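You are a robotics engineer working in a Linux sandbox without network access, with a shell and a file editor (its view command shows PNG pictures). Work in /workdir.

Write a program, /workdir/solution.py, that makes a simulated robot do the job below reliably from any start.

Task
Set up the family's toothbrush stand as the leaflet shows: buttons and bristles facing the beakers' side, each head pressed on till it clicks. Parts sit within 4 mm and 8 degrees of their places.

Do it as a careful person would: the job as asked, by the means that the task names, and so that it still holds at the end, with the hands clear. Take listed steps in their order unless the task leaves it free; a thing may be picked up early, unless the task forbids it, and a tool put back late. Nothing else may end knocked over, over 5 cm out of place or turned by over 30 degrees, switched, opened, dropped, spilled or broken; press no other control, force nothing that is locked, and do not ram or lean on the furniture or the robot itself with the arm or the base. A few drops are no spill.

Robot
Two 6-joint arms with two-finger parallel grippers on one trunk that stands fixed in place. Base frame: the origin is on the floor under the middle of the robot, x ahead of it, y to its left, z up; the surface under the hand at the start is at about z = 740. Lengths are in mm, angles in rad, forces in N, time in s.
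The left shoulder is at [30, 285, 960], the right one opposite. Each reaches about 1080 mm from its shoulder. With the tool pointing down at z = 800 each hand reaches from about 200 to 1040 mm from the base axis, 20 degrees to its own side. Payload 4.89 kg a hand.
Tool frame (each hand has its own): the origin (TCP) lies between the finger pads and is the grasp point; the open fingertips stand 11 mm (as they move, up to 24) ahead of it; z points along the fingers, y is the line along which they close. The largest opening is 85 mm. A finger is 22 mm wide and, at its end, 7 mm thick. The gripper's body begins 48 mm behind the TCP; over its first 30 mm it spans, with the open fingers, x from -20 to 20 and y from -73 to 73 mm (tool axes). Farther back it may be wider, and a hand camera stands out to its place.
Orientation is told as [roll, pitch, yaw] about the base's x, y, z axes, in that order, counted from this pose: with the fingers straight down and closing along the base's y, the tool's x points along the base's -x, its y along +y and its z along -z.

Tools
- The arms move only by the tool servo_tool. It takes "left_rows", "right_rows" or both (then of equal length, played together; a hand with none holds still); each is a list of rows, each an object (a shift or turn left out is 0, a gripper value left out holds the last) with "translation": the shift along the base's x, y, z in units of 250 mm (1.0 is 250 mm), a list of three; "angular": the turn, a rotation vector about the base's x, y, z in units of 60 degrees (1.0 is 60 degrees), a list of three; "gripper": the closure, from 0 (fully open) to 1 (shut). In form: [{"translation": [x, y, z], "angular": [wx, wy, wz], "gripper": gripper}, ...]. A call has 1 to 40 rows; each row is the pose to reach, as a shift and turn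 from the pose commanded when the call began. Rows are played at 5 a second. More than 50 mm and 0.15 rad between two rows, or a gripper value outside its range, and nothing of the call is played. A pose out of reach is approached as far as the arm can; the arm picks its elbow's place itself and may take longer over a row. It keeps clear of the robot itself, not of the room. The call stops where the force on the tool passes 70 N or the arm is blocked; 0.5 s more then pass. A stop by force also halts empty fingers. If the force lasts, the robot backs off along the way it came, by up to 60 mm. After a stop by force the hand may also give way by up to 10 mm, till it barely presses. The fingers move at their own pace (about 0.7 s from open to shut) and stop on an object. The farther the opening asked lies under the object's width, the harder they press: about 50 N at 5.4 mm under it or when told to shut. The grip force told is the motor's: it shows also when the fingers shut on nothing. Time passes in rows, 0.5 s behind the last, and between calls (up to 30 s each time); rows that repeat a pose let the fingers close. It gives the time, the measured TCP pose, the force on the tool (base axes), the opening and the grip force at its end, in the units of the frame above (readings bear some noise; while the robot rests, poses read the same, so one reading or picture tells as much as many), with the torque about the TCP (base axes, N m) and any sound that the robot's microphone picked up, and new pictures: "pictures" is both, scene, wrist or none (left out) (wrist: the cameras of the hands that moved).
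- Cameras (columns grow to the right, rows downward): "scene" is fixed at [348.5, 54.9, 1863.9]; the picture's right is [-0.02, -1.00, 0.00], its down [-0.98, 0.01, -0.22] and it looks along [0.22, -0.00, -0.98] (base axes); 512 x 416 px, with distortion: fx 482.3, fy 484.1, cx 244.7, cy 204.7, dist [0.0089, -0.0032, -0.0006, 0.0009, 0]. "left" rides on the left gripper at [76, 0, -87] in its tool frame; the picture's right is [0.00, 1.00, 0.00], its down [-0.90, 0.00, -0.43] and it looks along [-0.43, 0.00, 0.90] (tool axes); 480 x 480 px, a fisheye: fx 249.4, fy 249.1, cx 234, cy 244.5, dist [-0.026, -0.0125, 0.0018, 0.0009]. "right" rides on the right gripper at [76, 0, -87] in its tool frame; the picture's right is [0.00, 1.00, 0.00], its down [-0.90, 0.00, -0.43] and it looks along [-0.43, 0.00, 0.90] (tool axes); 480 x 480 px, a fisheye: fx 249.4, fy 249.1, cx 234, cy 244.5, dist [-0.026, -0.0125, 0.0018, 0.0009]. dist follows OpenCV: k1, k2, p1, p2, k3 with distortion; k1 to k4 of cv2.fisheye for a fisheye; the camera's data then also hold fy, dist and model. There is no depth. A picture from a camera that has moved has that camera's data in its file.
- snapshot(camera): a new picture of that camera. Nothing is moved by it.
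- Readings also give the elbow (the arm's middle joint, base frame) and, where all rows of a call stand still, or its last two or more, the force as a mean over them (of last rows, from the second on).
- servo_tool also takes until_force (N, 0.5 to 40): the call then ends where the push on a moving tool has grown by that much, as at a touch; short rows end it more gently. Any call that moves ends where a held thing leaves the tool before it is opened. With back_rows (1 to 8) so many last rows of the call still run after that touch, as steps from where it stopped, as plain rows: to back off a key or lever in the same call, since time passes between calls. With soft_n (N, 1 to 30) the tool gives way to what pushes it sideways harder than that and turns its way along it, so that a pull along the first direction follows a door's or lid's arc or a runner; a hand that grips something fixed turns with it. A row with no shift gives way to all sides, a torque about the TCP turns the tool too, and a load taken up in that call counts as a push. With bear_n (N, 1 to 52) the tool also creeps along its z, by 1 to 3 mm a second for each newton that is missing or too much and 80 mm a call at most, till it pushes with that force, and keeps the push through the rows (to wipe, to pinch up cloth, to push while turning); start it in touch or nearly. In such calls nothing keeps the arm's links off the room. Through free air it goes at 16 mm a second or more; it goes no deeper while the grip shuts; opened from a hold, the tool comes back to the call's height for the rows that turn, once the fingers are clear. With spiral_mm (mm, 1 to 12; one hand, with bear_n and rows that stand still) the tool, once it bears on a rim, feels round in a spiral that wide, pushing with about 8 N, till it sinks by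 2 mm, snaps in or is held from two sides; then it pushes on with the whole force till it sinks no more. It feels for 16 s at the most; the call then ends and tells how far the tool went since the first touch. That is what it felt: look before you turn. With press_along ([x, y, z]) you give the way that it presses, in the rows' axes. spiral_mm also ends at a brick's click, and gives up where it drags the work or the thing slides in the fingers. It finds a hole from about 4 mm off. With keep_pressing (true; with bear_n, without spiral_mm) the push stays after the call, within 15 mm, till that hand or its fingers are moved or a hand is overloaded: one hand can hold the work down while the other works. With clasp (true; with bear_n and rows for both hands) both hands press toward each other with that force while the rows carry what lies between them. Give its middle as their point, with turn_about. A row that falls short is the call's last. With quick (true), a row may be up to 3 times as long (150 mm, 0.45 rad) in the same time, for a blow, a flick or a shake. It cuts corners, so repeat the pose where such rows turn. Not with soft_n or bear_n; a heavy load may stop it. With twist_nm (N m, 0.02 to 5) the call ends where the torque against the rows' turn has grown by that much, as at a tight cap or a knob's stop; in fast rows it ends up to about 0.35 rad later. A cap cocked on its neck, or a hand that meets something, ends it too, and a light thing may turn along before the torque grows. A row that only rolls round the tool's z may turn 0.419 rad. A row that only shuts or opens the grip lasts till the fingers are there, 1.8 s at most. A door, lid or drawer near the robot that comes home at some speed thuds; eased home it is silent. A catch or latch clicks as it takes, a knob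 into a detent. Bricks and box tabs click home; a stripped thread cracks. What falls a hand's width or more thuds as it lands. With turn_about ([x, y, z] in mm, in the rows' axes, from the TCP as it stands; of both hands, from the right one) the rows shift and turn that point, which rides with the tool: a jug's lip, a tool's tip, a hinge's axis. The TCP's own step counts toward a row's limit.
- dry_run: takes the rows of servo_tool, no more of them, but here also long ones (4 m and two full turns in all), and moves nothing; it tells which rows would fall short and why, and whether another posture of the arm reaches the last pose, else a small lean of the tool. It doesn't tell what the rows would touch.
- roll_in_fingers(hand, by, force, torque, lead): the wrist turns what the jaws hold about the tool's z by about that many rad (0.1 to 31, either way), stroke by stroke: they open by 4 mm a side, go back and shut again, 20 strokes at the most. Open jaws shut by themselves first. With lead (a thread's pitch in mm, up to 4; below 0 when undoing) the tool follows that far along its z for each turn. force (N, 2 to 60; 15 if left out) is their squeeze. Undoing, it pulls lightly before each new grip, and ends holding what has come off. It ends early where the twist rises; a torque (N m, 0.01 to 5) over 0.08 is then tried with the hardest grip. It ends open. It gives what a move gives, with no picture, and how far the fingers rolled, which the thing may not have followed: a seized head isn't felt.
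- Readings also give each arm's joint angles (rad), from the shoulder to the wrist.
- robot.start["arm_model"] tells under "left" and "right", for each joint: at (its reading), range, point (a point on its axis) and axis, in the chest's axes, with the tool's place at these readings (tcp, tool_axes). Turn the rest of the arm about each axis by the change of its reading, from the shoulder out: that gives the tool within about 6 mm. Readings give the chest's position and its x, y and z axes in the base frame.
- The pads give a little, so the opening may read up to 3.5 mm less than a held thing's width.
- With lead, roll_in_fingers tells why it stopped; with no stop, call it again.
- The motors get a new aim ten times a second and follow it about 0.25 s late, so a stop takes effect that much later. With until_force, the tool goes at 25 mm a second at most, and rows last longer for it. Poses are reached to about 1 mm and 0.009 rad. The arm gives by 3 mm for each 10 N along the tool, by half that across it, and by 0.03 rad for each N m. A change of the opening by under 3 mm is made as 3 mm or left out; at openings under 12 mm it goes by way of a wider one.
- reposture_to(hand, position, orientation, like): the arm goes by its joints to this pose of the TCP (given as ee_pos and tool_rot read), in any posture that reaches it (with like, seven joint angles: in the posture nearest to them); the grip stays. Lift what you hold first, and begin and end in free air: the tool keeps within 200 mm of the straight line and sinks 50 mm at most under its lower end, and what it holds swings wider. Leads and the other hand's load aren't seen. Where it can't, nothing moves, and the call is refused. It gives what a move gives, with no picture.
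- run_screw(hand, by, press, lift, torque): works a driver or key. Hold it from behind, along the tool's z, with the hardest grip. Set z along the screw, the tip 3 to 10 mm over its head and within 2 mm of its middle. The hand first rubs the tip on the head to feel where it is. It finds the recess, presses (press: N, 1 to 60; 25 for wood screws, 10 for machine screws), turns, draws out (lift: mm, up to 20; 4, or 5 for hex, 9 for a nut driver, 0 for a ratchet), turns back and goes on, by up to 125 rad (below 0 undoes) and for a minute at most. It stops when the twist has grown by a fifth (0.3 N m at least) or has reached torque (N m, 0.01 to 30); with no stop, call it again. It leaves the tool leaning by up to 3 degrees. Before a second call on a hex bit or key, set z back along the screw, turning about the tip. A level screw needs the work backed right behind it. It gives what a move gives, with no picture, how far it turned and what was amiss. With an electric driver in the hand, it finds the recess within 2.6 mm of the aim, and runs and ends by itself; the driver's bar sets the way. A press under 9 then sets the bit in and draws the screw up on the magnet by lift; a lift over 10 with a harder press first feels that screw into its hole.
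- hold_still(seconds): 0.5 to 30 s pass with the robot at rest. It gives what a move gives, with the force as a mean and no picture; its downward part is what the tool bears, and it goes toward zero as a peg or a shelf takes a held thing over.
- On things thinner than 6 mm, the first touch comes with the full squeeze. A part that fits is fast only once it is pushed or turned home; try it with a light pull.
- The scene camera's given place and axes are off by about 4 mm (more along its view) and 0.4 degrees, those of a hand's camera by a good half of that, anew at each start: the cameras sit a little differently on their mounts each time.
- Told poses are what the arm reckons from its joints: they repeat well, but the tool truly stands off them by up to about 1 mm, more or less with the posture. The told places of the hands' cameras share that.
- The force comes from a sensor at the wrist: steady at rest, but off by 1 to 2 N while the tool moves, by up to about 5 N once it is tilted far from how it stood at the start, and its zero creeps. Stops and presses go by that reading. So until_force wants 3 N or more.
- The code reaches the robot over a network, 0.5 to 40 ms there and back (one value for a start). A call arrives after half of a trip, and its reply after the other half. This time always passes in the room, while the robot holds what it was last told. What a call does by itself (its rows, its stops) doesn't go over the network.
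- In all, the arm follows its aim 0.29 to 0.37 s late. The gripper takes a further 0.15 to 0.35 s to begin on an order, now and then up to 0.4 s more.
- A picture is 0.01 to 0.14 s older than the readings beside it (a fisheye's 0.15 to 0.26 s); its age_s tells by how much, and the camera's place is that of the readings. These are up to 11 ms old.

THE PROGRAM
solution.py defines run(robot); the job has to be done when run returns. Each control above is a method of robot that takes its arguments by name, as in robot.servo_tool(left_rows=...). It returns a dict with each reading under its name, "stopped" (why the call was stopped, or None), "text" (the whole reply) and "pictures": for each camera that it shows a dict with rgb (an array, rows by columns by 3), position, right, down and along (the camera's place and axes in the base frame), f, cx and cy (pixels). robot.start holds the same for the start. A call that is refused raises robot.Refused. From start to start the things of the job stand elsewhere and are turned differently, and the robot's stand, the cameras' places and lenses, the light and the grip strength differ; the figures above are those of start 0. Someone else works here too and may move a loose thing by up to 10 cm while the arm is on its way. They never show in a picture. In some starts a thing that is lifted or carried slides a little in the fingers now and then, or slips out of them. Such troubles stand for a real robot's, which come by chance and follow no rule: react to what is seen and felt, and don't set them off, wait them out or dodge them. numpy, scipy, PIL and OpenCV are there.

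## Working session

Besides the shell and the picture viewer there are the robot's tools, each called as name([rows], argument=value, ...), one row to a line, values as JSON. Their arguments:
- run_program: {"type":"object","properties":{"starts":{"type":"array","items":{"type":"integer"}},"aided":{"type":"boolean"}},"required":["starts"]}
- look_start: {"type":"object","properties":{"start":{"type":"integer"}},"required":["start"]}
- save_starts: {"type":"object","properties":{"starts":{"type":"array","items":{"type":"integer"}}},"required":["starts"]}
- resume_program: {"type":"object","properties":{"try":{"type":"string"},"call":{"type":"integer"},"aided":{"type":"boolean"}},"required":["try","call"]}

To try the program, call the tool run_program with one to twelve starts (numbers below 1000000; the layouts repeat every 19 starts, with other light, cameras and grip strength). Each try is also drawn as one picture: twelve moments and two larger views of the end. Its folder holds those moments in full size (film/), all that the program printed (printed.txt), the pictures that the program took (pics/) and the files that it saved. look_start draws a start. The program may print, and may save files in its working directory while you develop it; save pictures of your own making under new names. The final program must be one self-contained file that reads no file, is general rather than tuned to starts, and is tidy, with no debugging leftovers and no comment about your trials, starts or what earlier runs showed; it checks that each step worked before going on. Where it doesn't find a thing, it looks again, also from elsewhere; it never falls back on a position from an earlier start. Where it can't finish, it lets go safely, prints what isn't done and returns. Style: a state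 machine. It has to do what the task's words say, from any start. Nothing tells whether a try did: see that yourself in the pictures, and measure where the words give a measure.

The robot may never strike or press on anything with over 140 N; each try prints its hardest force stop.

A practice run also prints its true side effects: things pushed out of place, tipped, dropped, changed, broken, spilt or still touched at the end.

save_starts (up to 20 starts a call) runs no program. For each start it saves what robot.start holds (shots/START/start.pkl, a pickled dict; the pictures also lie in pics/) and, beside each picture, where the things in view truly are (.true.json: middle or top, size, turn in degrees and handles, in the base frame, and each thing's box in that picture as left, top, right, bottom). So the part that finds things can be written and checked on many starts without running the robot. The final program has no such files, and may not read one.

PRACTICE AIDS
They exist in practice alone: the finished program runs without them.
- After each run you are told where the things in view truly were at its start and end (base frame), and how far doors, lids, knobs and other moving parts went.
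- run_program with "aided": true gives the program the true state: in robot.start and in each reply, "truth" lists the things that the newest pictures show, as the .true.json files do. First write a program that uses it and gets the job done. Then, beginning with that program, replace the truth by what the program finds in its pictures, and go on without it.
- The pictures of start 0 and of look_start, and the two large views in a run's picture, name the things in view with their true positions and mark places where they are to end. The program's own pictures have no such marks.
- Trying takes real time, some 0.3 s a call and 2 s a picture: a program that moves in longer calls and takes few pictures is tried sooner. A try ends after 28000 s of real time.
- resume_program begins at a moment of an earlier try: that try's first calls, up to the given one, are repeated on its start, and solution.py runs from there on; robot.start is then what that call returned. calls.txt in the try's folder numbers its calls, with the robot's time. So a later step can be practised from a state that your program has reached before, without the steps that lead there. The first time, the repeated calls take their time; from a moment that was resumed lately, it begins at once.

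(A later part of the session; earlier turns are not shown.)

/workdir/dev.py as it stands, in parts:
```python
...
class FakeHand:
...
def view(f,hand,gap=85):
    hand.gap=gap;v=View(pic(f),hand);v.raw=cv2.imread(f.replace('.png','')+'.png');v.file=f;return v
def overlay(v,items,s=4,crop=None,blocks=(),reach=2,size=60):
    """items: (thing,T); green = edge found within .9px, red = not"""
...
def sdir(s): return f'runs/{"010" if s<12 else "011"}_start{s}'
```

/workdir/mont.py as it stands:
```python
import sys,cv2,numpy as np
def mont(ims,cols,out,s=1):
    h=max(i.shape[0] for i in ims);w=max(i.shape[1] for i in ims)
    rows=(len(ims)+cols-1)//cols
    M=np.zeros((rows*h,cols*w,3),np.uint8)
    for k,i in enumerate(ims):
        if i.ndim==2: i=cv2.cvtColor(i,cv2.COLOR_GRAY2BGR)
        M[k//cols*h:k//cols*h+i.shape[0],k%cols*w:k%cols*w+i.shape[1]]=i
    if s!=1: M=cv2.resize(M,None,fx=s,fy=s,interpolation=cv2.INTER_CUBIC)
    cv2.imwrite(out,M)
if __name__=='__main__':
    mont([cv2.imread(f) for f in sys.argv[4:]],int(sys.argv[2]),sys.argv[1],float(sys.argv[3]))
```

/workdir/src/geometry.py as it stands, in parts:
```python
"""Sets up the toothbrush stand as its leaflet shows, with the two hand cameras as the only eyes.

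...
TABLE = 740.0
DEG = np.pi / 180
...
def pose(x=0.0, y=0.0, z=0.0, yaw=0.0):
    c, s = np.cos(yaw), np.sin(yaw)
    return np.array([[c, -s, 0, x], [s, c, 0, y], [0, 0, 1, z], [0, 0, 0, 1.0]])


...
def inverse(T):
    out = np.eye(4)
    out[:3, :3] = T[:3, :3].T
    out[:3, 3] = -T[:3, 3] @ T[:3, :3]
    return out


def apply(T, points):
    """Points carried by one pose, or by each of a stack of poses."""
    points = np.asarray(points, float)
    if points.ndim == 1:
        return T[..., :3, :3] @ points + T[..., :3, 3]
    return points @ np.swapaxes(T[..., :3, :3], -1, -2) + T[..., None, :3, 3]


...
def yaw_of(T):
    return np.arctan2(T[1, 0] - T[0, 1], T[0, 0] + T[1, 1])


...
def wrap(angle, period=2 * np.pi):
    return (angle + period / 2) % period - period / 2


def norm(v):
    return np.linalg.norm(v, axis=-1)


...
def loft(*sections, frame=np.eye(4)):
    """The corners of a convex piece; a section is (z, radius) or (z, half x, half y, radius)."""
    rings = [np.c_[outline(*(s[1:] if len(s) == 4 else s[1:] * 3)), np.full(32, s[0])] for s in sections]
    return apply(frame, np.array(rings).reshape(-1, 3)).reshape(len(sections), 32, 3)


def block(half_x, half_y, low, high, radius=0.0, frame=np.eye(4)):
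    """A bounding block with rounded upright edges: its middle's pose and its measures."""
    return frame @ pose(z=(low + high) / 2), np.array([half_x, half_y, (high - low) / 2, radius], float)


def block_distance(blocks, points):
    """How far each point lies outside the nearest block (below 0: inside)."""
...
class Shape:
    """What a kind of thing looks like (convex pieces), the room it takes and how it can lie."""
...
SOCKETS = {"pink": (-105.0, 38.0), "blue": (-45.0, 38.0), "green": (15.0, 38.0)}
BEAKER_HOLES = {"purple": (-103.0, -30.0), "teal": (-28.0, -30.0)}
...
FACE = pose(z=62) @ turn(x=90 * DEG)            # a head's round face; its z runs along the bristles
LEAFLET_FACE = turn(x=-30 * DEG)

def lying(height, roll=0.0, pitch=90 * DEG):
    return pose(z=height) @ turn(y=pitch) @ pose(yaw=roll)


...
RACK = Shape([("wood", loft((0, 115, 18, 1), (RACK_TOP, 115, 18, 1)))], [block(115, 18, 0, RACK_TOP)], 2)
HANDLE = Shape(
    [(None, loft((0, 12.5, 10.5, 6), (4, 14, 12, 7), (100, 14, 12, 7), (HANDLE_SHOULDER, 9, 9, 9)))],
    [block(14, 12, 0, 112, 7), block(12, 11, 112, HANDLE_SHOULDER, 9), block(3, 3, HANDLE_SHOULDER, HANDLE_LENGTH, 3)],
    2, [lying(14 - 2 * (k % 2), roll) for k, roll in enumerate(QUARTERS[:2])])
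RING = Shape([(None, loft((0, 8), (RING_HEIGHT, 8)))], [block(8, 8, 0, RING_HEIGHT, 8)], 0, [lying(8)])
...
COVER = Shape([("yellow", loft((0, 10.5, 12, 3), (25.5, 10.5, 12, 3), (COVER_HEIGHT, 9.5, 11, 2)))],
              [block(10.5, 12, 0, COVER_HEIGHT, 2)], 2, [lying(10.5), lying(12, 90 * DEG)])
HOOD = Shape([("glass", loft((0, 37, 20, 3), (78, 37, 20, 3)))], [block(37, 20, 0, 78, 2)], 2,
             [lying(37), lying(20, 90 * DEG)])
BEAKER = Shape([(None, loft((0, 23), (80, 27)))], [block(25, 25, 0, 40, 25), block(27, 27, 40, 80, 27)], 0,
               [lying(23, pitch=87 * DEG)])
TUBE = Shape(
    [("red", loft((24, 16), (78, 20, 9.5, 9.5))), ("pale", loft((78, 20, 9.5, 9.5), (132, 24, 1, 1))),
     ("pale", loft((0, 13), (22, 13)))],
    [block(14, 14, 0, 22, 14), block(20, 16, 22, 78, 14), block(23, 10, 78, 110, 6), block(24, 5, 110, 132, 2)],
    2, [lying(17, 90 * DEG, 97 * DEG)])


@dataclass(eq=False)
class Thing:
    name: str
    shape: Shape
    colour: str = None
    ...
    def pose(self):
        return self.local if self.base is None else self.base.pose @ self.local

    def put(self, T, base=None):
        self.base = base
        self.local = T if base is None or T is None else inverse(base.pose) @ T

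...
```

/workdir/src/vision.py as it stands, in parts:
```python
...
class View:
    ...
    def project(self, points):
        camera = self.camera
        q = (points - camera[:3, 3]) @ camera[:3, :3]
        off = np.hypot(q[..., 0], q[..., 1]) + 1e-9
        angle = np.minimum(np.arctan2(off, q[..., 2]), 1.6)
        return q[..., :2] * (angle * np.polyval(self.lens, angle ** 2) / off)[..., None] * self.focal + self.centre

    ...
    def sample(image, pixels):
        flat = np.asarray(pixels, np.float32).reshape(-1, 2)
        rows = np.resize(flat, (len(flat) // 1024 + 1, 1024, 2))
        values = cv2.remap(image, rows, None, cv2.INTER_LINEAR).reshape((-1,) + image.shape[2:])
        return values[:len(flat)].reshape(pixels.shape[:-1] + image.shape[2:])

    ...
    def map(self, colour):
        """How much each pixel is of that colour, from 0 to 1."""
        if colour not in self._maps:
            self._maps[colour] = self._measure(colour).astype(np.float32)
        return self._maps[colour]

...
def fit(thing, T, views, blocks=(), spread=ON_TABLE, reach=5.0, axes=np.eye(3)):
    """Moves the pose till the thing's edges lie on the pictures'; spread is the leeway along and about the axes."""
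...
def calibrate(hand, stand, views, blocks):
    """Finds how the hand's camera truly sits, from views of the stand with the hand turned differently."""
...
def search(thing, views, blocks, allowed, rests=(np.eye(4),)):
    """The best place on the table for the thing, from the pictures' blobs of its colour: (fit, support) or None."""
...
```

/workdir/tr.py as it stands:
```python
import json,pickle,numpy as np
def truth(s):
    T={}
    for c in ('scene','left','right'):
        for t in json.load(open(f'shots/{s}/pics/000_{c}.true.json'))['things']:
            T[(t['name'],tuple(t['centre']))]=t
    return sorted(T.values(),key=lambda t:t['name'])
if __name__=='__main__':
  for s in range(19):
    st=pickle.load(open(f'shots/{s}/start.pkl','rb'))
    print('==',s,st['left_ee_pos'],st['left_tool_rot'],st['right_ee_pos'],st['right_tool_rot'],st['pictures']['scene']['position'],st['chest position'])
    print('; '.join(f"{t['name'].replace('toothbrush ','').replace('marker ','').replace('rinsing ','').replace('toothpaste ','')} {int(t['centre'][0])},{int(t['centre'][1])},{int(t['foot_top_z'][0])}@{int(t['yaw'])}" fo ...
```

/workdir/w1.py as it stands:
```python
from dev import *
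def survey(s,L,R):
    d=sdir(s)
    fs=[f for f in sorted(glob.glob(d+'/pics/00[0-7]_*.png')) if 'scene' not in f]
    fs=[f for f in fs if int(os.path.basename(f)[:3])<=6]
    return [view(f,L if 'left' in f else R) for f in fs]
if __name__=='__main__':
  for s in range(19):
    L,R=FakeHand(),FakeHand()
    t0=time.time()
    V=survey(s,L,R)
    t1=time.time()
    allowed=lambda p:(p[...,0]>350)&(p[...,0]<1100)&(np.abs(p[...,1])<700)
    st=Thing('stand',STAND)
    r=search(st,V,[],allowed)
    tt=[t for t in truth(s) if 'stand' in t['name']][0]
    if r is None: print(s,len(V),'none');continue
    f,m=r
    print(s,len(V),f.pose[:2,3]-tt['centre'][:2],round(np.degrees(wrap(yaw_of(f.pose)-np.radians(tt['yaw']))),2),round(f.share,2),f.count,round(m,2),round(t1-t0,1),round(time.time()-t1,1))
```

```bash
cd /workdir && for s in 3 12 13; do ls $(python -c "from dev import *;print(sdir($s))")/pics/*.png | xargs -n1 basename | tr '\n' ' ' | cut -c1-420; echo; done
cat > w2.py <<'EOF'
from w1 import *
allowed=lambda p:(p[...,0]>350)&(p[...,0]<1100)&(np.abs(p[...,1])<700)
def setup(s,verbose=False):
    L,R=FakeHand(),FakeHand()
    V=survey(s,L,R)
    st=Thing('stand',STAND)
    st.put(search(st,V,[],allowed)[0].pose)
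    d=sdir(s);res=[]
    C=[]
    for h,n in ((L,'left'),(R,'right')):
        fs=[f for f in sorted(glob.glob(d+f'/pics/0*_{n}.png')) if 6<int(os.path.basename(f)[:3])][:2]
        cv=[view(f,h) for f in fs];C+=cv
        f=calibrate(h,st,cv+[v for v in V if v.hand is h],[]);res.append(f)
        e=inverse(CAMERA_MOUNT)@h.mount
        if verbose:print(s,n,f.pose[:2,3],round(np.degrees(yaw_of(f.pose)),2),round(f.share,2),f.count,e[:3,3],np.degrees(Rotation.from_matrix(e[:3,:3]).as_rotvec()))
    st.put(res[0].pose)
    return L,R,V,C,st
if __name__=='__main__':
  for s in range(19):
    t0=time.time();setup(s,True)
    tt=[t for t in truth(s) if 'stand' in t['name']][0];print('   truth',tt['centre'],tt['yaw'],round(time.time()-t0,1))
EOF
python w2.py
```

```text
000_left.png 000_right.png 000_scene.png 002_left.png 002_right.png 003_left.png 003_right.png 005_left.png 005_right.png 006_left.png 006_right.png 009_left.png 011_left.png 016_right.png 018_right.png 

000_left.png 000_right.png 000_scene.png 002_left.png 002_right.png 003_left.png 003_right.png 005_left.png 005_right.png 006_left.png 006_right.png 009_left.png 011_left.png 016_right.png 018_right.png 021_right.png 023_right.png 024_right.png 

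000_left.png 000_right.png 000_scene.png 002_left.png 002_right.png 003_left.png 003_right.png 005_left.png 005_right.png 006_left.png 006_right.png 009_left.png 011_left.png 016_right.png 018_right.png 021_right.png 023_right.png 024_right.png 

0 left [612.49  58.1 ] 129.33 0.89 3664 [-0.17  1.54  4.21] [-0.07 -0.11  0.12]
0 right [612.68  57.42] 129.23 0.83 3087 [ 1.59  2.65 -4.4 ] [-0.16  0.12 -0.15]
   truth [612.0, 58.0, 760.0] 129.0 2.1
1 left [590.23  50.22] 69.9 0.91 3625 [0.42 2.49 1.52] [-0.17  0.   -0.03]
1 right [590.48  50.33] 69.9 0.84 3085 [-0.77  2.58 -0.15] [ 0.29 -0.12 -0.17]
   truth [590.0, 50.0, 760.0] 70.0 1.9
2 left [770.38  94.43] 176.99 0.89 3352 [ 1.99 -2.68 -1.31] [-0.2   0.18 -0.29]
2 right [770.42  94.51] 176.87 0.83 2947 [-0.27  1.44  0.38] [-0.26  0.17  0.26]
   truth [771.0, 94.0, 760.0] 177.0 2.0
3 left [745.48  -1.  ] -90.14 0.85 3201 [ 0.56 -0.54 -1.31] [-0.28 -0.25 -0.02]
3 right [744.89  -0.72] -89.95 0.85 3241 [-1.93 -2.34 -0.06] [-0.22  0.03  0.04]
   truth [746.0, -1.0, 760.0] -90.0 2.1
4 left [628.26  79.63] 106.23 0.88 3622 [1.47 0.17 4.26] [-0.07 -0.5   0.32]
4 right [627.79  80.23] 106.18 0.74 2685 [-1.12 -0.13 -2.15] [0.04 0.22 0.09]
   truth [627.0, 80.0, 760.0] 106.0 2.2
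5 left [767.09  66.22] 85.97 0.91 3483 [ 0.9  -0.36  0.84] [-0.28 -0.12  0.02]
5 right [766.92  66.35] 85.88 0.85 3121 [ 1.98 -0.06 -3.43] [-0.11 -0.09 -0.05]
   truth [767.0, 66.0, 760.0] 86.0 2.2
6 left [717.49  19.17] -59.47 0.87 3365 [ 2.4   1.89 -1.09] [-0.09  0.06  0.14]
6 right [718.32  18.6 ] -59.63 0.87 3290 [1.51 1.53 1.77] [-0.12 -0.06  0.06]
   truth [718.0, 19.0, 760.0] -59.0 2.0
7 left [652.79   2.98] 101.64 0.9 3438 [4.02 0.36 0.16] [-0.15 -0.25  0.1 ]
7 right [652.71   3.23] 101.71 0.82 3145 [ 2.1   3.52 -2.96] [ 0.34  0.02 -0.41]
   truth [653.0, 2.0, 760.0] 102.0 2.1
8 left [736.85 109.75] 102.43 0.87 3456 [-0.11 -0.08 -0.83] [ 0.09 -0.03  0.09]
8 right [736.25 109.95] 102.45 0.81 2926 [ 1.48  1.03 -4.22] [-0.15  0.14 -0.04]
   truth [737.0, 110.0, 760.0] 103.0 2.1
9 left [591.74  22.07] -113.27 0.83 3186 [4.22 2.15 2.27] [ 0.02  0.24 -0.05]
9 right [591.8   22.44] -113.36 0.84 3170 [-0.15 -0.66 -0.05] [ 0.   -0.07  0.1 ]
   truth [592.0, 22.0, 760.0] -113.0 2.3
10 left [717.03  87.2 ] -108.44 0.89 3623 [-1.13 -0.99  0.79] [-0.35  0.24 -0.03]
10 right [717.41  87.52] -108.43 0.84 3048 [-1.19  2.38  2.45] [-0.05  0.49  0.05]
   truth [717.0, 89.0, 760.0] -108.0 2.3
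11 left [767.36 219.44] 11.12 0.89 3470 [1.11 2.03 2.57] [-0.03 -0.02  0.18]
11 right [768.33 218.99] 11.1 0.81 2644 [-0.09  2.    5.19] [-0.03 -0.07  0.1 ]
   truth [768.0, 219.0, 760.0] 11.0 2.0
12 left [584.83   9.92] -98.44 0.89 3469 [ 1.63  1.51 -5.83] [-0.02  0.01  0.  ]
12 right [585.06  10.  ] -98.5 0.89 3439 [ 0.81  2.59 -1.73] [-0.05  0.1  -0.05]
   truth [585.0, 10.0, 760.0] -98.0 2.2
13 left [893.62 103.9 ] -27.11 0.83 2646 [ 2.2  -2.37 -1.1 ] [-0.14  0.03  0.07]
13 right [893.28 103.54] -27.29 0.79 2197 [ 3.51  3.29 -0.18] [-0.15  0.05  0.27]
   truth [893.0, 104.0, 760.0] -27.0 2.0
14 left [711.21  77.97] 52.72 0.88 3532 [-0.27  3.34  1.92] [-0.07 -0.02  0.07]
14 right [710.97  79.22] 52.72 0.87 3266 [1.46 1.37 1.04] [-0.28 -0.09  0.19]
   truth [711.0, 79.0, 760.0] 53.0 2.1
15 left [737.31  62.84] -88.14 0.88 3186 [-0.04 -2.89  1.87] [ 0.14 -0.04  0.08]
15 right [737.72  63.05] -88.2 0.85 3137 [-2.6   3.12  2.13] [0.19 0.07 0.11]
   truth [737.0, 63.0, 760.0] -88.0 1.9
16 left [650.43  35.8 ] 99.26 0.92 3689 [2.9  0.65 0.11] [-0.12 -0.02  0.31]
16 right [650.21  35.37] 99.01 0.84 3295 [ 3.21 -2.4   2.3 ] [-0.31 -0.06  0.28]
   truth [650.0, 36.0, 760.0] 99.0 2.1
17 left [600.22  32.95] -178.89 0.85 3407 [ 2.    2.36 -0.49] [-0.18 -0.3  -0.02]
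17 right [600.49  33.65] -178.9 0.85 3351 [-0.71  1.83  3.28] [-0.2  -0.22 -0.26]
   truth [600.0, 33.0, 760.0] -179.0 1.9
18 left [662.67 133.27] -77.14 0.9 3677 [0.54 2.37 5.03] [-0.18  0.07 -0.11]
18 right [664.   132.98] -77.21 0.83 2982 [-2.47  0.13 -1.33] [0.05 0.46 0.07]
   truth [663.0, 134.0, 760.0] -77.0 2.1
```

```bash
cd /workdir
cat > w3.py <<'EOF'
from w2 import *
# cache calibrated mounts + stand
out={}
for s in range(19):
    L,R,V,C,st=setup(s)
    out[s]=(L.mount,R.mount,st.pose)
pickle.dump(out,open('cal.pkl','wb'))
EOF
python w3.py
cat > w4.py <<'EOF'
from w1 import *
CAL=pickle.load(open('cal.pkl','rb'))
def load(s,cal=True):
    L,R=FakeHand(),FakeHand()
    if cal: L.mount,R.mount=CAL[s][:2]
    V=survey(s,L,R)
    st=Thing('stand',STAND);st.put(CAL[s][2])
    return L,R,V,st
def ortho(v,img,step=4):
    X,Y=np.meshgrid(np.arange(1400,250,-step),np.arange(900,-900,-step),indexing='ij')
    P=np.stack([X,Y,np.full(X.shape,TABLE)],-1).astype(float)
    px=v.project(P);return v.sample(img,px),v.sample(v.open,px)>.99
if __name__=='__main__':
    ims=[]
    for s in (0,2,4,7,13,15):
        L,R,V,st=load(s)
        a=[ortho(v,v.map('table')) for v in V]
        n=sum(o for _,o in a);k=sum(m*o for m,o in a)
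        mx=np.max([m*o for m,o in a],0)
        im=np.dstack([k/(n+1e-3),mx,(n>0)*mx*0+(n==0)*.5]);ims.append((im*255).astype(np.uint8))
    mont(ims,3,'v/a.png',1.3)
EOF
python w4.py
```

```text
(no output)
```

View /workdir/v/a.png

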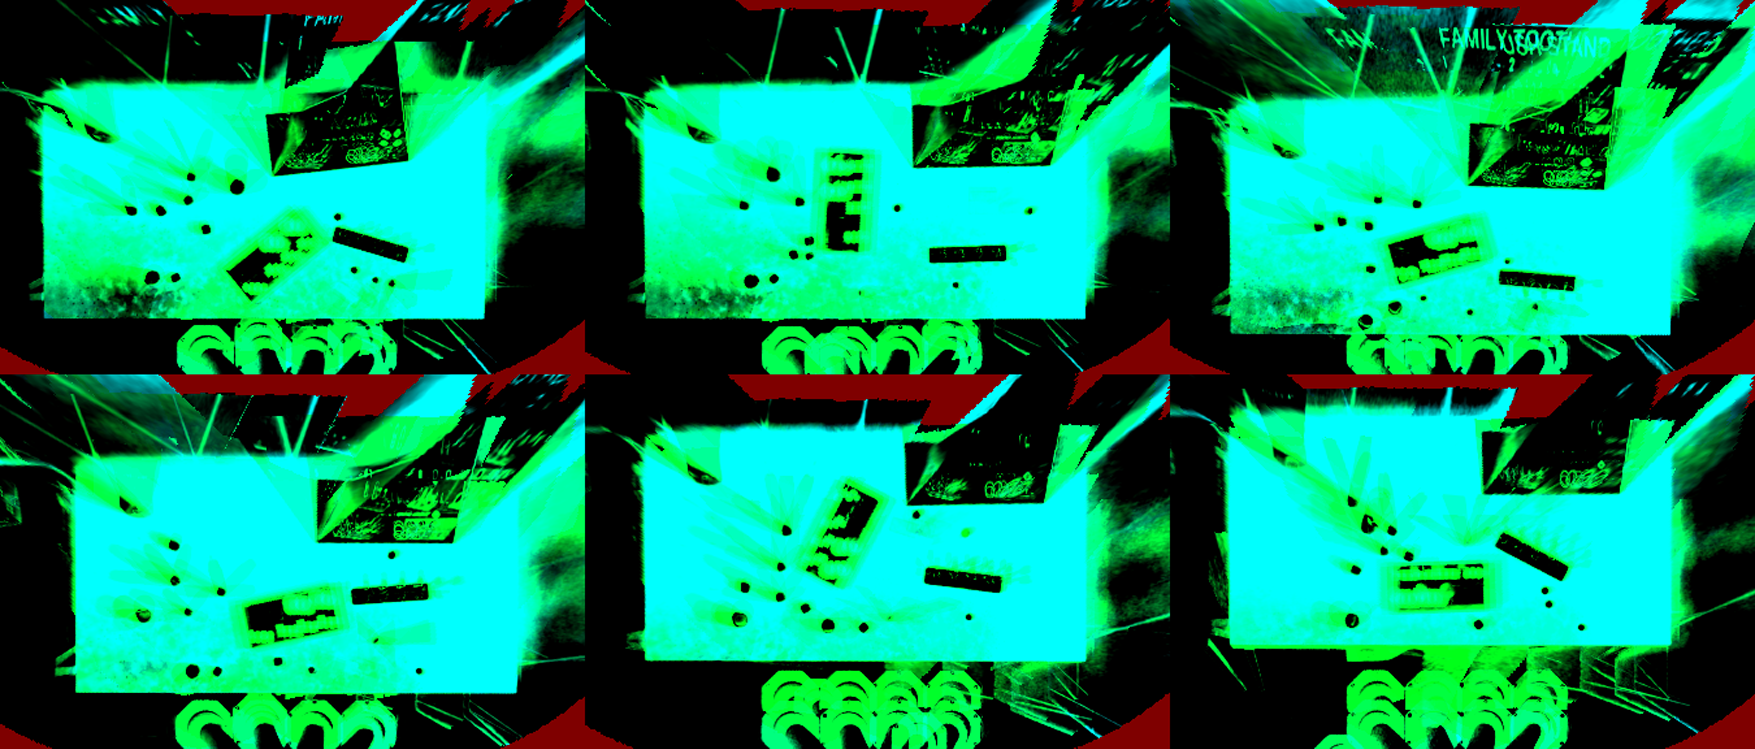

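```bash
cd /workdir && cat > w5.py <<'EOF'
from w4 import *
ims=[]
for s in (0,7,13):
    L,R,V,st=load(s)
    for z in (0,740):
        v=[v for v in V if '006_right' in v.file][0]
        X,Y=np.meshgrid(np.arange(1300,-500,-4),np.arange(0,-1200,-4),indexing='ij')
        P=np.stack([X,Y,np.full(X.shape,z)],-1).astype(float)
        im=v.sample(v.raw,v.project(P)).copy()
        for y in range(0,1200,100): cv2.line(im,(y//4,0),(y//4,450 if y%500==0 else 12),(0,255,255),1)
        ims.append(im)
mont(ims,6,'v/a.png',1)
EOF
python w5.py
```

```text
(no output)
```

View /workdir/v/a.png

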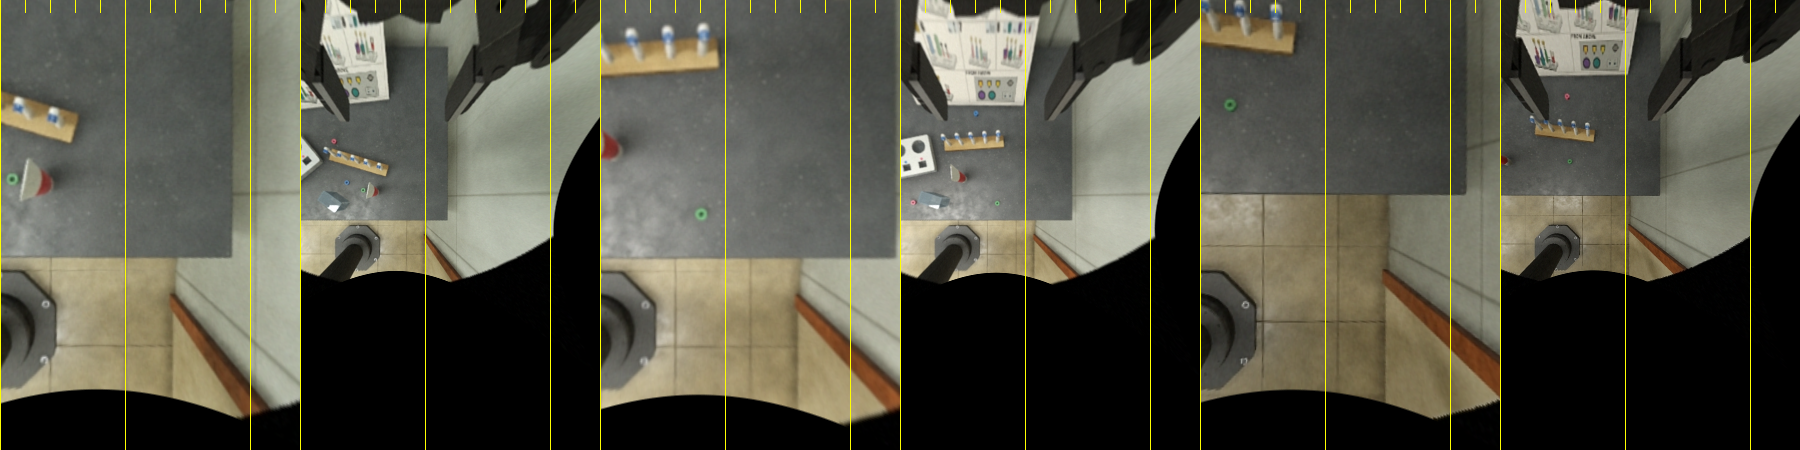

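```bash
cd /workdir && python - <<'EOF'
s=open('src/geometry.py').read()
s=s.replace('''

@dataclass(eq=False)
class Thing:''','''
LEAFLET = Shape([("white", loft((0, 210, 0.5, 0.5), (297, 210, 0.5, 0.5), frame=LEAFLET_FACE))],
                [block(211, 110, -20, 298, 0, LEAFLET_FACE @ pose(y=109))], 1)
TABLE_HALF = np.array([350.0, 675.0])
WALL_GAP, SHELF_DEPTH, SHELF_HEIGHT = 100.0, 340.0, 680.0


@dataclass(eq=False)
class Thing:''',1).replace("2, [lying(17, 90 * DEG, 97 * DEG)])\n\nLEAFLET","2, [lying(17, 90 * DEG, 97 * DEG)])\nLEAFLET")
open('src/geometry.py','w').write(s)
open('src/vision.py','a').write('''

# ---------------------------------------------------------------- the room

CELL = 4.0
CELLS = np.stack(np.meshgrid(np.arange(200, 1420, CELL), np.arange(-900, 900, CELL), [TABLE], indexing="ij"), -1)[:, :, 0]


def bare_table(views):
    """The table's level seen from above: how much each cell looks like bare table, on average and at best."""
    pixels = [view.project(CELLS) for view in views]
    seen = np.array([view.sample(view.open, p) > 0.99 for view, p in zip(views, pixels)])
    bare = np.array([view.sample(view.map("table"), p) for view, p in zip(views, pixels)]) * seen
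    return (bare.sum(0) + 0.05) / (seen.sum(0) + 0.1), np.where(seen.any(0), bare.max(0), 0.5)


def best_match(image, pattern, reach, yaws):
    """The pose on the table at which the image best fits pattern(x, y), a weight for each spot."""
    steps = np.arange(-reach, reach + 1, CELL)
    grid = np.stack(np.meshgrid(steps, steps, indexing="ij"), -1)
    matches = []
    for yaw in yaws:
        local = grid @ pose(yaw=yaw)[:2, :2]
        weights = pattern(local[..., 0], local[..., 1]).astype(np.float32)
        score = cv2.filter2D(image.astype(np.float32), -1, weights, borderType=cv2.BORDER_CONSTANT)
        cell = np.unravel_index(score.argmax(), score.shape)
        matches.append((score[cell] / np.abs(weights).sum(), pose(*CELLS[cell], yaw)))
    return max(matches, key=lambda match: match[0])


def table_pattern(x, y):
    beyond = np.maximum(np.abs(x) - TABLE_HALF[0], np.abs(y) - TABLE_HALF[1])
    return -np.clip(beyond / CELL, -1, 1) * (np.abs(beyond) < 24)


def leaflet_pattern(x, y):
    beyond = np.maximum(np.abs(x) - 210, -y)
    return np.clip(beyond / CELL, -1, 1) * (beyond < 30) * (y < 70) * np.where(beyond < 0, 0.5, 1)


class Room:
    """The table with the walls and the shelf round it, the leaflet, and whatever else stands on the table."""

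    def __init__(self, views):
        self.mean, self.best = bare_table(views)
        self.sureness, self.table = best_match(self.mean - 0.5, table_pattern, 720, np.arange(-8, 8.1, 0.5) * DEG)
        depth, width = TABLE_HALF
        self.walls = [block(100, 2000, -TABLE, 2000, 0, self.table @ pose(x=depth + 100)),
                      block(2000, 100, -TABLE, 2000, 0, self.table @ pose(y=-width - WALL_GAP - 100)),
                      block(SHELF_DEPTH, 2000, SHELF_HEIGHT, 2000, 0, self.table @ pose(x=depth))]
        self.leaflet = Thing("leaflet", LEAFLET)
        self.clutter = []

    def on_table(self, points, margin=5.0):
        return (np.abs(apply(inverse(self.table), points)[..., :2]) < TABLE_HALF - margin).all(-1)

    def find_leaflet(self, views, blocks):
        image = (self.mean - 0.5) * self.on_table(CELLS) * (block_distance(blocks, CELLS) > 15)
        score, T = best_match(image, leaflet_pattern, 280, np.arange(-135, -44, 1.5) * DEG)
        if score > 0.2:
            self.leaflet.put(fit(self.leaflet, T, views, blocks, (8, 8, 1e-3, 1e-5, 1e-5, 0.03)).pose)

    def find_clutter(self, blocks):
        """Puts a tall block over each patch that hides the table and is none of the known things."""
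        patches = (self.mean < 0.3) & self.on_table(CELLS, 30) & (block_distance(blocks, CELLS) > 15)
        count, labels = cv2.connectedComponents(patches.astype(np.uint8))
        self.clutter = []
        for label in range(1, count):
            if np.sum(self.best[labels == label] < 0.2) * CELL ** 2 > 800:
                (x, y), size, angle = cv2.minAreaRect(CELLS[labels == label][:, :2].astype(np.float32))
                self.clutter.append(block(*(np.array(size) / 2 + 20), 0, 200, 10, pose(x, y, TABLE, angle * DEG)))

    @property
    def blocks(self):
        return self.clutter + (self.leaflet.blocks() if self.leaflet.local is not None else [])
''')
EOF
cat > w6.py <<'EOF'
from w4 import *
for s in range(19):
    L,R,V,st=load(s)
    t0=time.time();room=Room(V);room.find_leaflet(V,st.blocks())
    lf=room.leaflet
    f=fit(lf,lf.pose,V,st.blocks(),(8,8,1e-3,.1,1e-5,.03),axes=lf.pose[:3,:3])
    print(s,round(room.sureness,2),room.table[:2,3],round(np.degrees(yaw_of(room.table)),1),'leaf',lf.pose[:2,3],round(np.degrees(yaw_of(lf.pose)),1),'lean',np.degrees(Rotation.from_matrix((inverse(lf.pose)@f.pose)[:3,:3]).as_rotvec())[0].round(1),f.pose[:3,3],round(f.share,2),round(time.time()-t0,1))
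    if s in(0,13): cv2.imwrite(f'v/l{s}.png',np.hstack([overlay(v,[(lf,f.pose)],s=2) for v in V if '005_left' in v.file or '005_right' in v.file]))
EOF
python w6.py
```

```text
0 0.18 [776.  92.] -0.5 leaf [ 882.21 -145.92] -83.5 lean 1.5 [ 882.79 -145.28  740.04] 0.89 1.1
1 0.18 [776.  -8.] -0.5 leaf [ 830.12 -396.58] -79.0 lean 1.2 [ 832.23 -397.73  740.03] 0.77 1.1
2 0.18 [776.  44.] -0.5 leaf [ 888.14 -318.41] -89.2 lean 1.7 [ 888.53 -316.99  740.05] 0.93 0.9
3 0.22 [872.  40.] -0.5 leaf [ 921.07 -238.88] -80.4 lean 2.2 [ 920.71 -238.67  740.09] 0.87 0.8
4 0.16 [728.  40.] -1.0 leaf [ 822.6  -223.17] -91.6 lean 2.3 [ 823.74 -221.9   740.1 ] 0.7 0.8
5 0.18 [776. 140.] -0.5 leaf [ 885.41 -178.15] -88.9 lean 2.1 [ 886.43 -177.36  740.09] 0.82 0.8
6 0.17 [824.  44.] -0.5 leaf [ 933.25 -246.96] -93.8 lean 1.4 [ 933.12 -246.76  740.04] 0.96 0.8
7 0.18 [772.  -8.] 0.0 leaf [ 883.33 -280.63] -90.4 lean 1.7 [ 882.73 -280.08  740.06] 0.9 0.8
8 0.2 [872.  92.] -0.5 leaf [ 932.89 -122.2 ] -91.0 lean 0.9 [ 933.06 -122.32  740.02] 0.8 0.8
9 0.19 [772.  44.] 0.0 leaf [ 897.82 -227.29] -89.8 lean 1.8 [ 898.02 -227.69  740.06] 0.84 0.8
10 0.16 [776.  92.] -0.5 leaf [ 857.79 -182.27] -92.5 lean 1.7 [ 858.67 -181.49  740.06] 0.84 0.8
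11 0.17 [724. 192.] -0.5 leaf [ 806.54 -202.83] -81.3 lean 1.2 [ 806.7  -202.04  740.03] 0.83 0.8
12 0.17 [724.  44.] 0.0 leaf [ 862.61 -125.95] -89.5 lean 1.5 [ 862.93 -125.92  740.05] 0.87 0.8
13 0.23 [872.  40.] -0.5 leaf [1001.34 -298.97] -89.1 lean 0.8 [1001.81 -298.31  740.01] 0.98 0.7
14 0.2 [772.  92.] 0.0 leaf [ 905.66 -233.83] -88.8 lean 2.0 [ 904.98 -233.97  740.08] 0.87 0.8
15 0.21 [920.  44.] 0.0 leaf [1033.07 -269.97] -89.9 lean 2.5 [1033.28 -269.08  740.12] 0.9 0.7
16 0.24 [872.  40.] -0.5 leaf [ 999.82 -283.59] -88.2 lean 1.8 [ 999.89 -283.03  740.06] 0.93 0.8
17 0.15 [724.  44.] -0.5 leaf [ 842.69 -243.36] -86.2 lean 2.0 [ 842.13 -243.18  740.08] 0.89 0.8
18 0.18 [824. 144.] -0.5 leaf [ 913.51 -162.38] -91.8 lean 1.9 [ 913.4  -162.44  740.07] 0.94 0.8
```

View /workdir/v/l0.png

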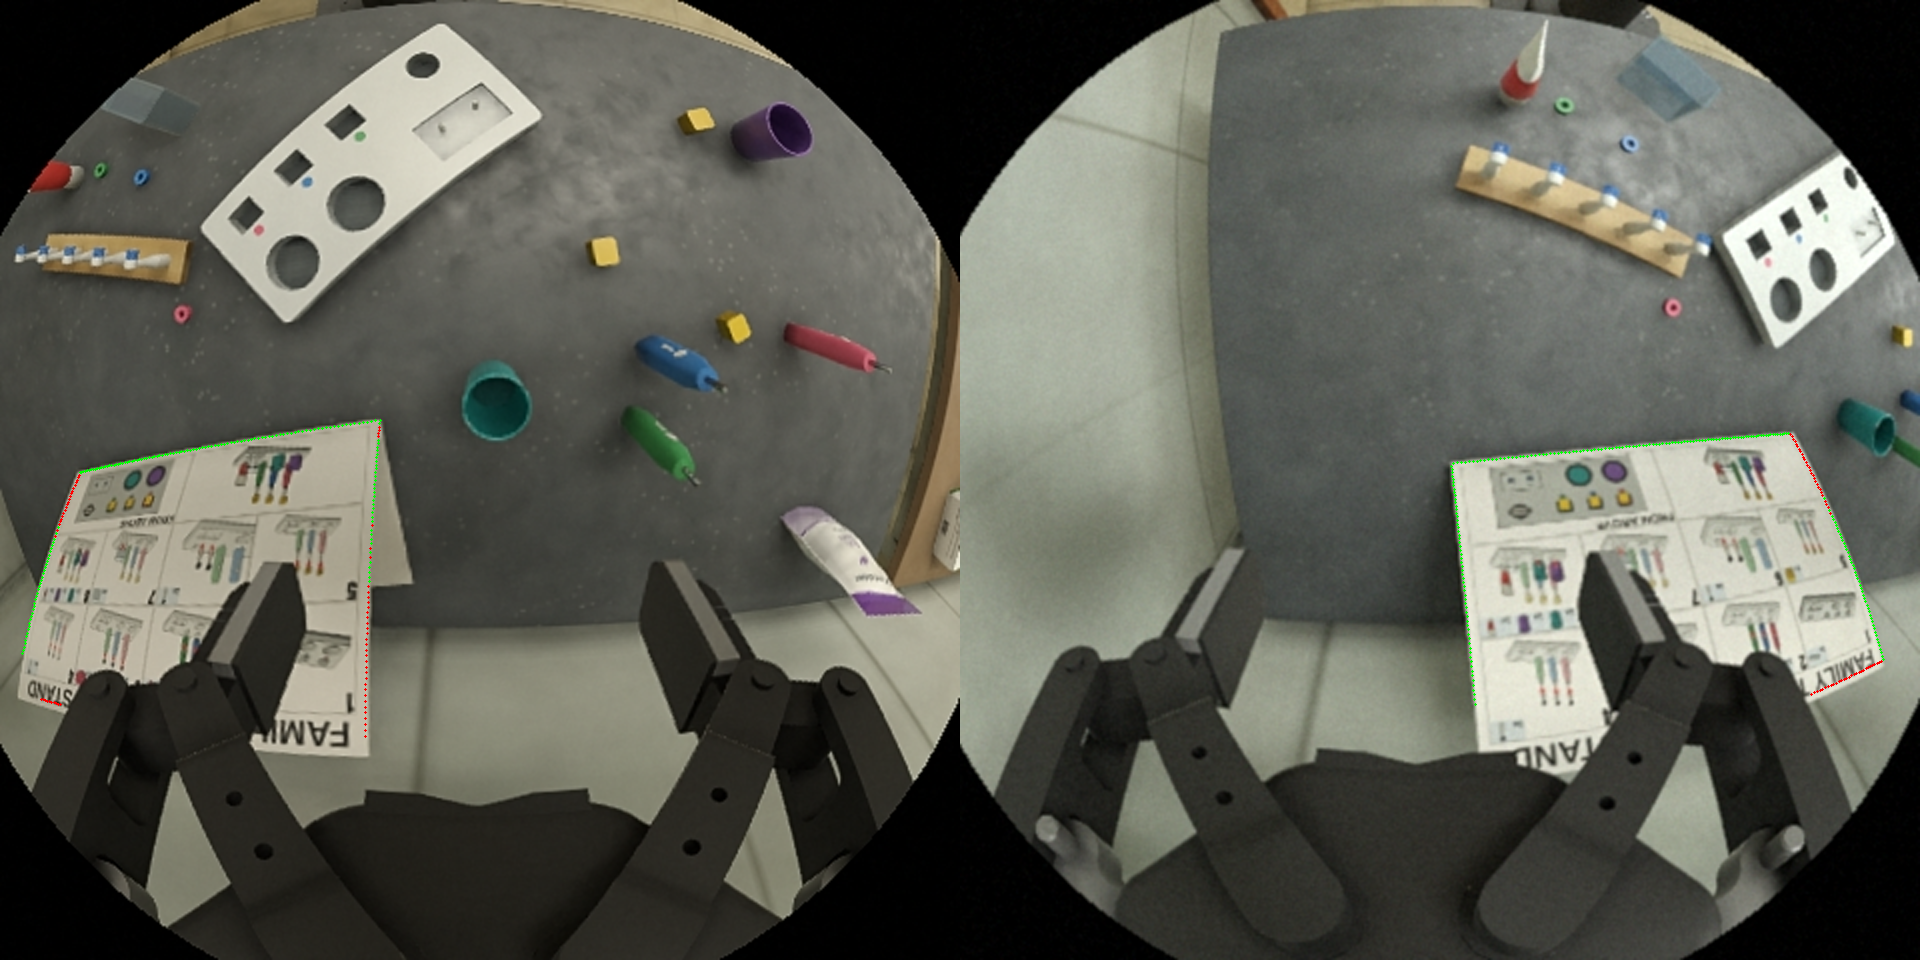

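```bash
cd /workdir && sed -i 's/LEAFLET_FACE = turn(x=-30 \* DEG)/LEAFLET_FACE = turn(x=-28 * DEG)/; s/loft((0, 210, 0.5, 0.5), (297, 210, 0.5, 0.5), frame=LEAFLET_FACE)/loft((0, 211, 0.5, 0.5), (301, 211, 0.5, 0.5), frame=LEAFLET_FACE)/; s/block(211, 110, -20, 298, 0,/block(212, 110, -20, 302, 0,/' src/geometry.py
cat > w7.py <<'EOF'
from w4 import *
def make():
    return ([Thing('rack',RACK)]+[Thing(c+' toothbrush',HANDLE,c) for c in SOCKETS]+[Thing(c+' rinsing',BEAKER,c) for c in BEAKER_HOLES]+[Thing('tube',TUBE),Thing('hood',HOOD)]
      +[Thing('cover',COVER) for _ in range(3)]+[Thing(c+' marker',RING,c) for c in SOCKETS])
def findall(s,verbose=True):
    L,R,V,st=load(s)
    room=Room(V);room.find_leaflet(V,st.blocks())
    known=[st];out=[];TT=truth(s);t0=time.time()
    for t in make():
        blocks=room.blocks+[b for k in known for b in k.blocks()]
        r=search(t,V,blocks,lambda p:room.on_table(p)&(block_distance(blocks,p)>3))
        if r is None: out.append(t.name+' NONE');continue
        f,m=r;t.put(f.pose);known.append(t)
        c=[x for x in TT if t.name in x['name']]
        if c:
            x=min(c,key=lambda x:norm(np.array(x['centre'][:2])-f.pose[:2,3]))
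            e=norm(np.array(x['centre'][:2])-f.pose[:2,3]);a=np.degrees(wrap(yaw_of(f.pose)-np.radians(x['yaw']),np.pi)) if t.shape.symmetry else 0
            out.append(f"{t.name[:1]}{t.name.split()[-1][:2]} {e:.0f}/{a:.0f} {f.share:.2f} {m-f.share/2:.2f}"+(' !!' if e>4 or abs(a)>8 else ''))
        else: out.append(f"{t.name[:4]} ? {f.share:.2f} {m-f.share/2:.2f}")
    room.find_clutter(room.blocks+[b for k in known for b in k.blocks()])
    if verbose:print(s,' | '.join(out),round(time.time()-t0,1),[(T[:2,3].round(),z[:2].round()) for T,z in room.clutter])
    return L,R,V,room,known
if __name__=='__main__':
    for s in map(int,sys.argv[1:]): findall(s)
EOF
(python w7.py 0 1 2 3 4 > v/o1.txt & python w7.py 5 6 7 8 9 > v/o2.txt; wait); cat v/o1.txt v/o2.txt
```

```text
0 rack ? 0.58 0.80 | pto 1/78 0.91 0.67 !! | bto 0/2 0.98 0.58 | gto 0/-85 0.93 0.66 !! | pri 1/0 0.87 0.60 | tri 1/0 0.85 0.57 | ttu 1/-0 0.52 0.43 | hho 0/0 0.83 0.68 | cco 1/0 0.97 0.82 | cco 1/-1 0.97 0.79 | cco 0/3 0.97 0.71 | pma 1/0 0.93 0.84 | bma 0/0 0.74 0.81 | gma 0/0 0.78 0.81 10.6 [(array([522., 532.]), array([148.,  82.])), (array([1014.,  647.]), array([128.,  43.]))]
1 rack ? 0.62 0.74 | pto 1/66 0.96 0.59 !! | bto 0/-76 0.86 0.59 !! | gto 1/-80 0.93 0.68 !! | pri 1/0 0.85 0.60 | tri 0/0 0.80 0.53 | ttu 1/-0 0.62 0.52 | hho 1/1 0.69 0.69 | cco 0/-2 0.97 0.78 | cco 0/-3 0.98 0.76 | cco 1/1 0.89 0.76 | pma 1/0 0.98 0.85 | bma 0/0 0.85 0.87 | gma 1/0 1.00 0.83 10.2 [(array([ 990., -618.]), array([ 54., 118.])), (array([1005.,  522.]), array([87., 42.]))]
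2 rack ? 0.71 0.80 | pto 1/77 0.81 0.64 !! | bto 1/74 0.89 0.62 !! | gto 1/89 0.77 0.65 !! | pri 0/0 0.81 0.55 | tri 1/0 0.76 0.59 | ttu 1/-1 0.52 0.34 | hho 0/-1 0.78 0.68 | cco 1/2 0.98 0.86 | cco 1/-3 0.93 0.84 | cco 1/-2 0.93 0.75 | pma 0/0 1.00 0.79 | bma 0/0 0.96 0.89 | gma 2/0 0.78 0.80 10.0 [(array([1002., -572.]), array([ 48., 106.])), (array([995., 561.]), array([78., 41.]))]
3 rack ? 0.65 0.62 | pto 3/54 0.85 0.52 !! | bto 1/64 0.79 0.62 !! | gto 2/2 0.92 0.52 | pri 1/0 0.77 0.55 | tri 1/0 0.90 0.63 | ttu 1/-2 0.57 0.49 | hho 1/0 0.75 0.70 | cco 1/-1 0.98 0.78 | cco 0/-75 0.81 0.86 !! | cco 1/17 0.80 0.76 !! | pma 1/0 0.86 0.88 | bma 1/0 0.98 0.91 | gma 1/0 0.91 0.85 9.4 [(array([1104., -446.]), array([ 38., 100.])), (array([1125.,  598.]), array([128.,  41.]))]
4 rack ? 0.60 0.84 | pto 1/61 0.76 0.63 !! | bto 1/1 0.90 0.62 | gto 1/69 0.81 0.58 !! | pri 2/0 0.73 0.48 | tri 2/0 0.80 0.58 | ttu 1/1 0.50 0.39 | hho 1/-2 0.64 0.58 | cco 1/-3 0.93 0.77 | cco 1/0 0.88 0.78 | cco 1/0 0.91 0.73 | pma 1/0 0.88 0.84 | bma 2/0 0.79 0.68 | gma 1/0 0.78 0.78 10.7 []
5 rack ? 0.53 0.76 | pto 0/76 0.96 0.62 !! | bto 1/85 0.80 0.68 !! | gto 2/75 0.83 0.69 !! | pri 1/0 0.86 0.46 | tri 1/0 0.85 0.59 | ttu 0/1 0.60 0.44 | hho 0/-0 0.67 0.63 | cco 1/87 0.97 0.83 !! | cco 1/2 0.97 0.81 | cco 1/0 0.93 0.76 | pma 0/0 0.86 0.90 | bma 0/0 0.81 0.84 | gma 0/0 0.81 0.84 10.9 [(array([524., 574.]), array([231.,  84.])), (array([1017.,  693.]), array([122.,  42.]))]
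6 rack ? 0.67 0.78 | pto 0/64 0.88 0.59 !! | bto 1/3 0.96 0.53 | gto 1/22 0.94 0.59 !! | pri 2/0 0.84 0.54 | tri 2/0 0.84 0.49 | ttu 1/1 0.71 0.49 | hho 0/-0 0.72 0.68 | cco 0/-0 0.94 0.84 | cco 1/-11 0.85 0.79 !! | cco 1/8 0.93 0.72 !! | pma 0/0 0.89 0.89 | bma 1/0 0.99 0.80 | gma 0/0 0.90 0.88 11.7 [(array([1049.,  562.]), array([83., 42.])), (array([1108.,  650.]), array([70., 40.]))]
7 rack ? 0.55 0.78 | pto 1/17 0.92 0.56 !! | bto 1/-87 0.92 0.67 !! | gto 1/-82 0.88 0.70 !! | pri 1/0 0.79 0.54 | tri 2/0 0.87 0.63 | ttu 1/-0 0.64 0.49 | hho 1/1 0.76 0.68 | cco 1/-0 0.98 0.77 | cco 1/-1 0.87 0.77 | cco 2/13 0.79 0.66 !! | pma 1/0 0.87 0.86 | bma 1/0 0.98 0.83 | gma 1/0 0.92 0.91 10.7 []
8 rack ? 0.56 0.77 | pto 0/71 0.77 0.54 !! | bto 1/84 0.90 0.62 !! | gto 1/62 0.83 0.63 !! | pri 1/0 0.80 0.52 | tri 1/0 0.85 0.59 | ttu 1/-1 0.58 0.38 | hho 1/1 0.73 0.61 | cco 0/0 0.96 0.76 | cco 1/-0 0.92 0.77 | cco 2/4 0.92 0.74 | pma 1/0 0.96 0.79 | bma 0/0 0.92 0.86 | gma 0/0 0.84 0.83 10.8 [(array([1124.,  650.]), array([128.,  46.]))]
9 rack ? 0.61 0.77 | pto 1/46 0.70 0.42 !! | bto 1/61 0.88 0.60 !! | gto 1/60 0.93 0.57 !! | pri 0/0 0.77 0.56 | tri 1/0 0.93 0.62 | ttu 0/-1 0.68 0.57 | hho 0/0 0.70 0.73 | cco 1/2 0.96 0.81 | cco 1/3 0.99 0.71 | cco 1/1 0.87 0.75 | pma 0/0 0.94 0.81 | bma 1/0 0.72 0.72 | gma 1/0 0.87 0.88 10.2 []
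```

```bash
cd /workdir; ls runs/008_start0/pics/*.png | xargs -n1 basename | tr '\n' ' '; echo; ls runs/009_start0/pics/*.png | xargs -n1 basename | tr '\n' ' '; echo;  ls runs/007_start0/pics/*.png | xargs -n1 basename | tr '\n' ' '; echo; ls runs/005_start0/pics/*.png | xargs -n1 basename | tr '\n' ' '; head -20 runs/008_start0/calls.txt | cut -c1-200
python -c "
from dev import *
fs=[f'runs/008_start0/pics/{n:03d}_left.png' for n in (6,8,11,13,32,39)]
fs=[f for f in fs if os.path.exists(f)]
mont([cv2.imread(f)[60:420,60:420] for f in fs],3,'v/a.png',1.7)
"
```

```text
000_left.png 000_right.png 000_scene.png 006_left.png 008_left.png 011_left.png 013_left.png 019_right.png 021_right.png 025_right.png 032_left.png 035_left.png 037_left.png 039_left.png 042_scene.png 047_left.png 049_left.png 051_left.png 054_left.png 059_right.png 061_right.png 065_right.png 072_left.png 074_left.png 077_left.png 079_left.png 081_scene.png 085_left.png 088_left.png 090_left.png 092_left.png 097_right.png 100_right.png 103_right.png 110_left.png 114_left.png 117_left.png 119_left.png 121_scene.png 126_left.png 128_left.png 130_left.png 132_left.png 137_right.png 139_right.png 143_right.png 149_left.png 151_left.png 153_left.png 155_left.png 157_scene.png 
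000_left.png 000_right.png 000_scene.png 004_right.png 006_right.png 009_right.png 056_left.png 059_scene.png 088_left.png 125_left.png 128_scene.png 158_left.png 160_scene.png 169_left.png 179_left.png 181_scene.png 185_left.png 188_left.png 190_left.png 194_left.png 196_left.png 200_left.png 202_scene.png 206_left.png 209_left.png 211_left.png 215_left.png 219_left.png 221_scene.png 227_right.png 230_right.png 233_right.png 236_right.png 240_right.png 242_scene.png 
000_left.png 000_right.png 000_scene.png 008_left.png 010_left.png 012_left.png 015_left.png 017_right.png 020_right.png 024_right.png 029_left.png 
000_left.png 000_right.png 000_scene.png 015_left.png 017_left.png 020_left.png 022_left.png 025_left.png 027_left.png 030_left.png 032_left.png 035_left.png 037_left.png 040_left.png 042_left.png 046_left.png 048_left.png 052_left.png 056_left.png 061_right.png 065_right.png 069_right.png 072_right.png 075_right.png 077_right.png 080_right.png 1 2.3 s servo_tool
2 3.6 s servo_tool
3 6.7 s servo_tool
4 8.8 s servo_tool
5 8.8 s snapshot
6 10.3 s servo_tool
7 10.3 s snapshot
8 12.8 s servo_tool
9 12.9 s snapshot
10 15.2 s servo_tool
11 15.2 s snapshot
12 18.1 s servo_tool
13 19.8 s servo_tool
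14 23.4 s servo_tool
15 23.5 s snapshot
16 26.8 s servo_tool
17 26.8 s snapshot
18 30.7 s servo_tool
19 33.2 s servo_tool
20 33.2 s snapshot
```

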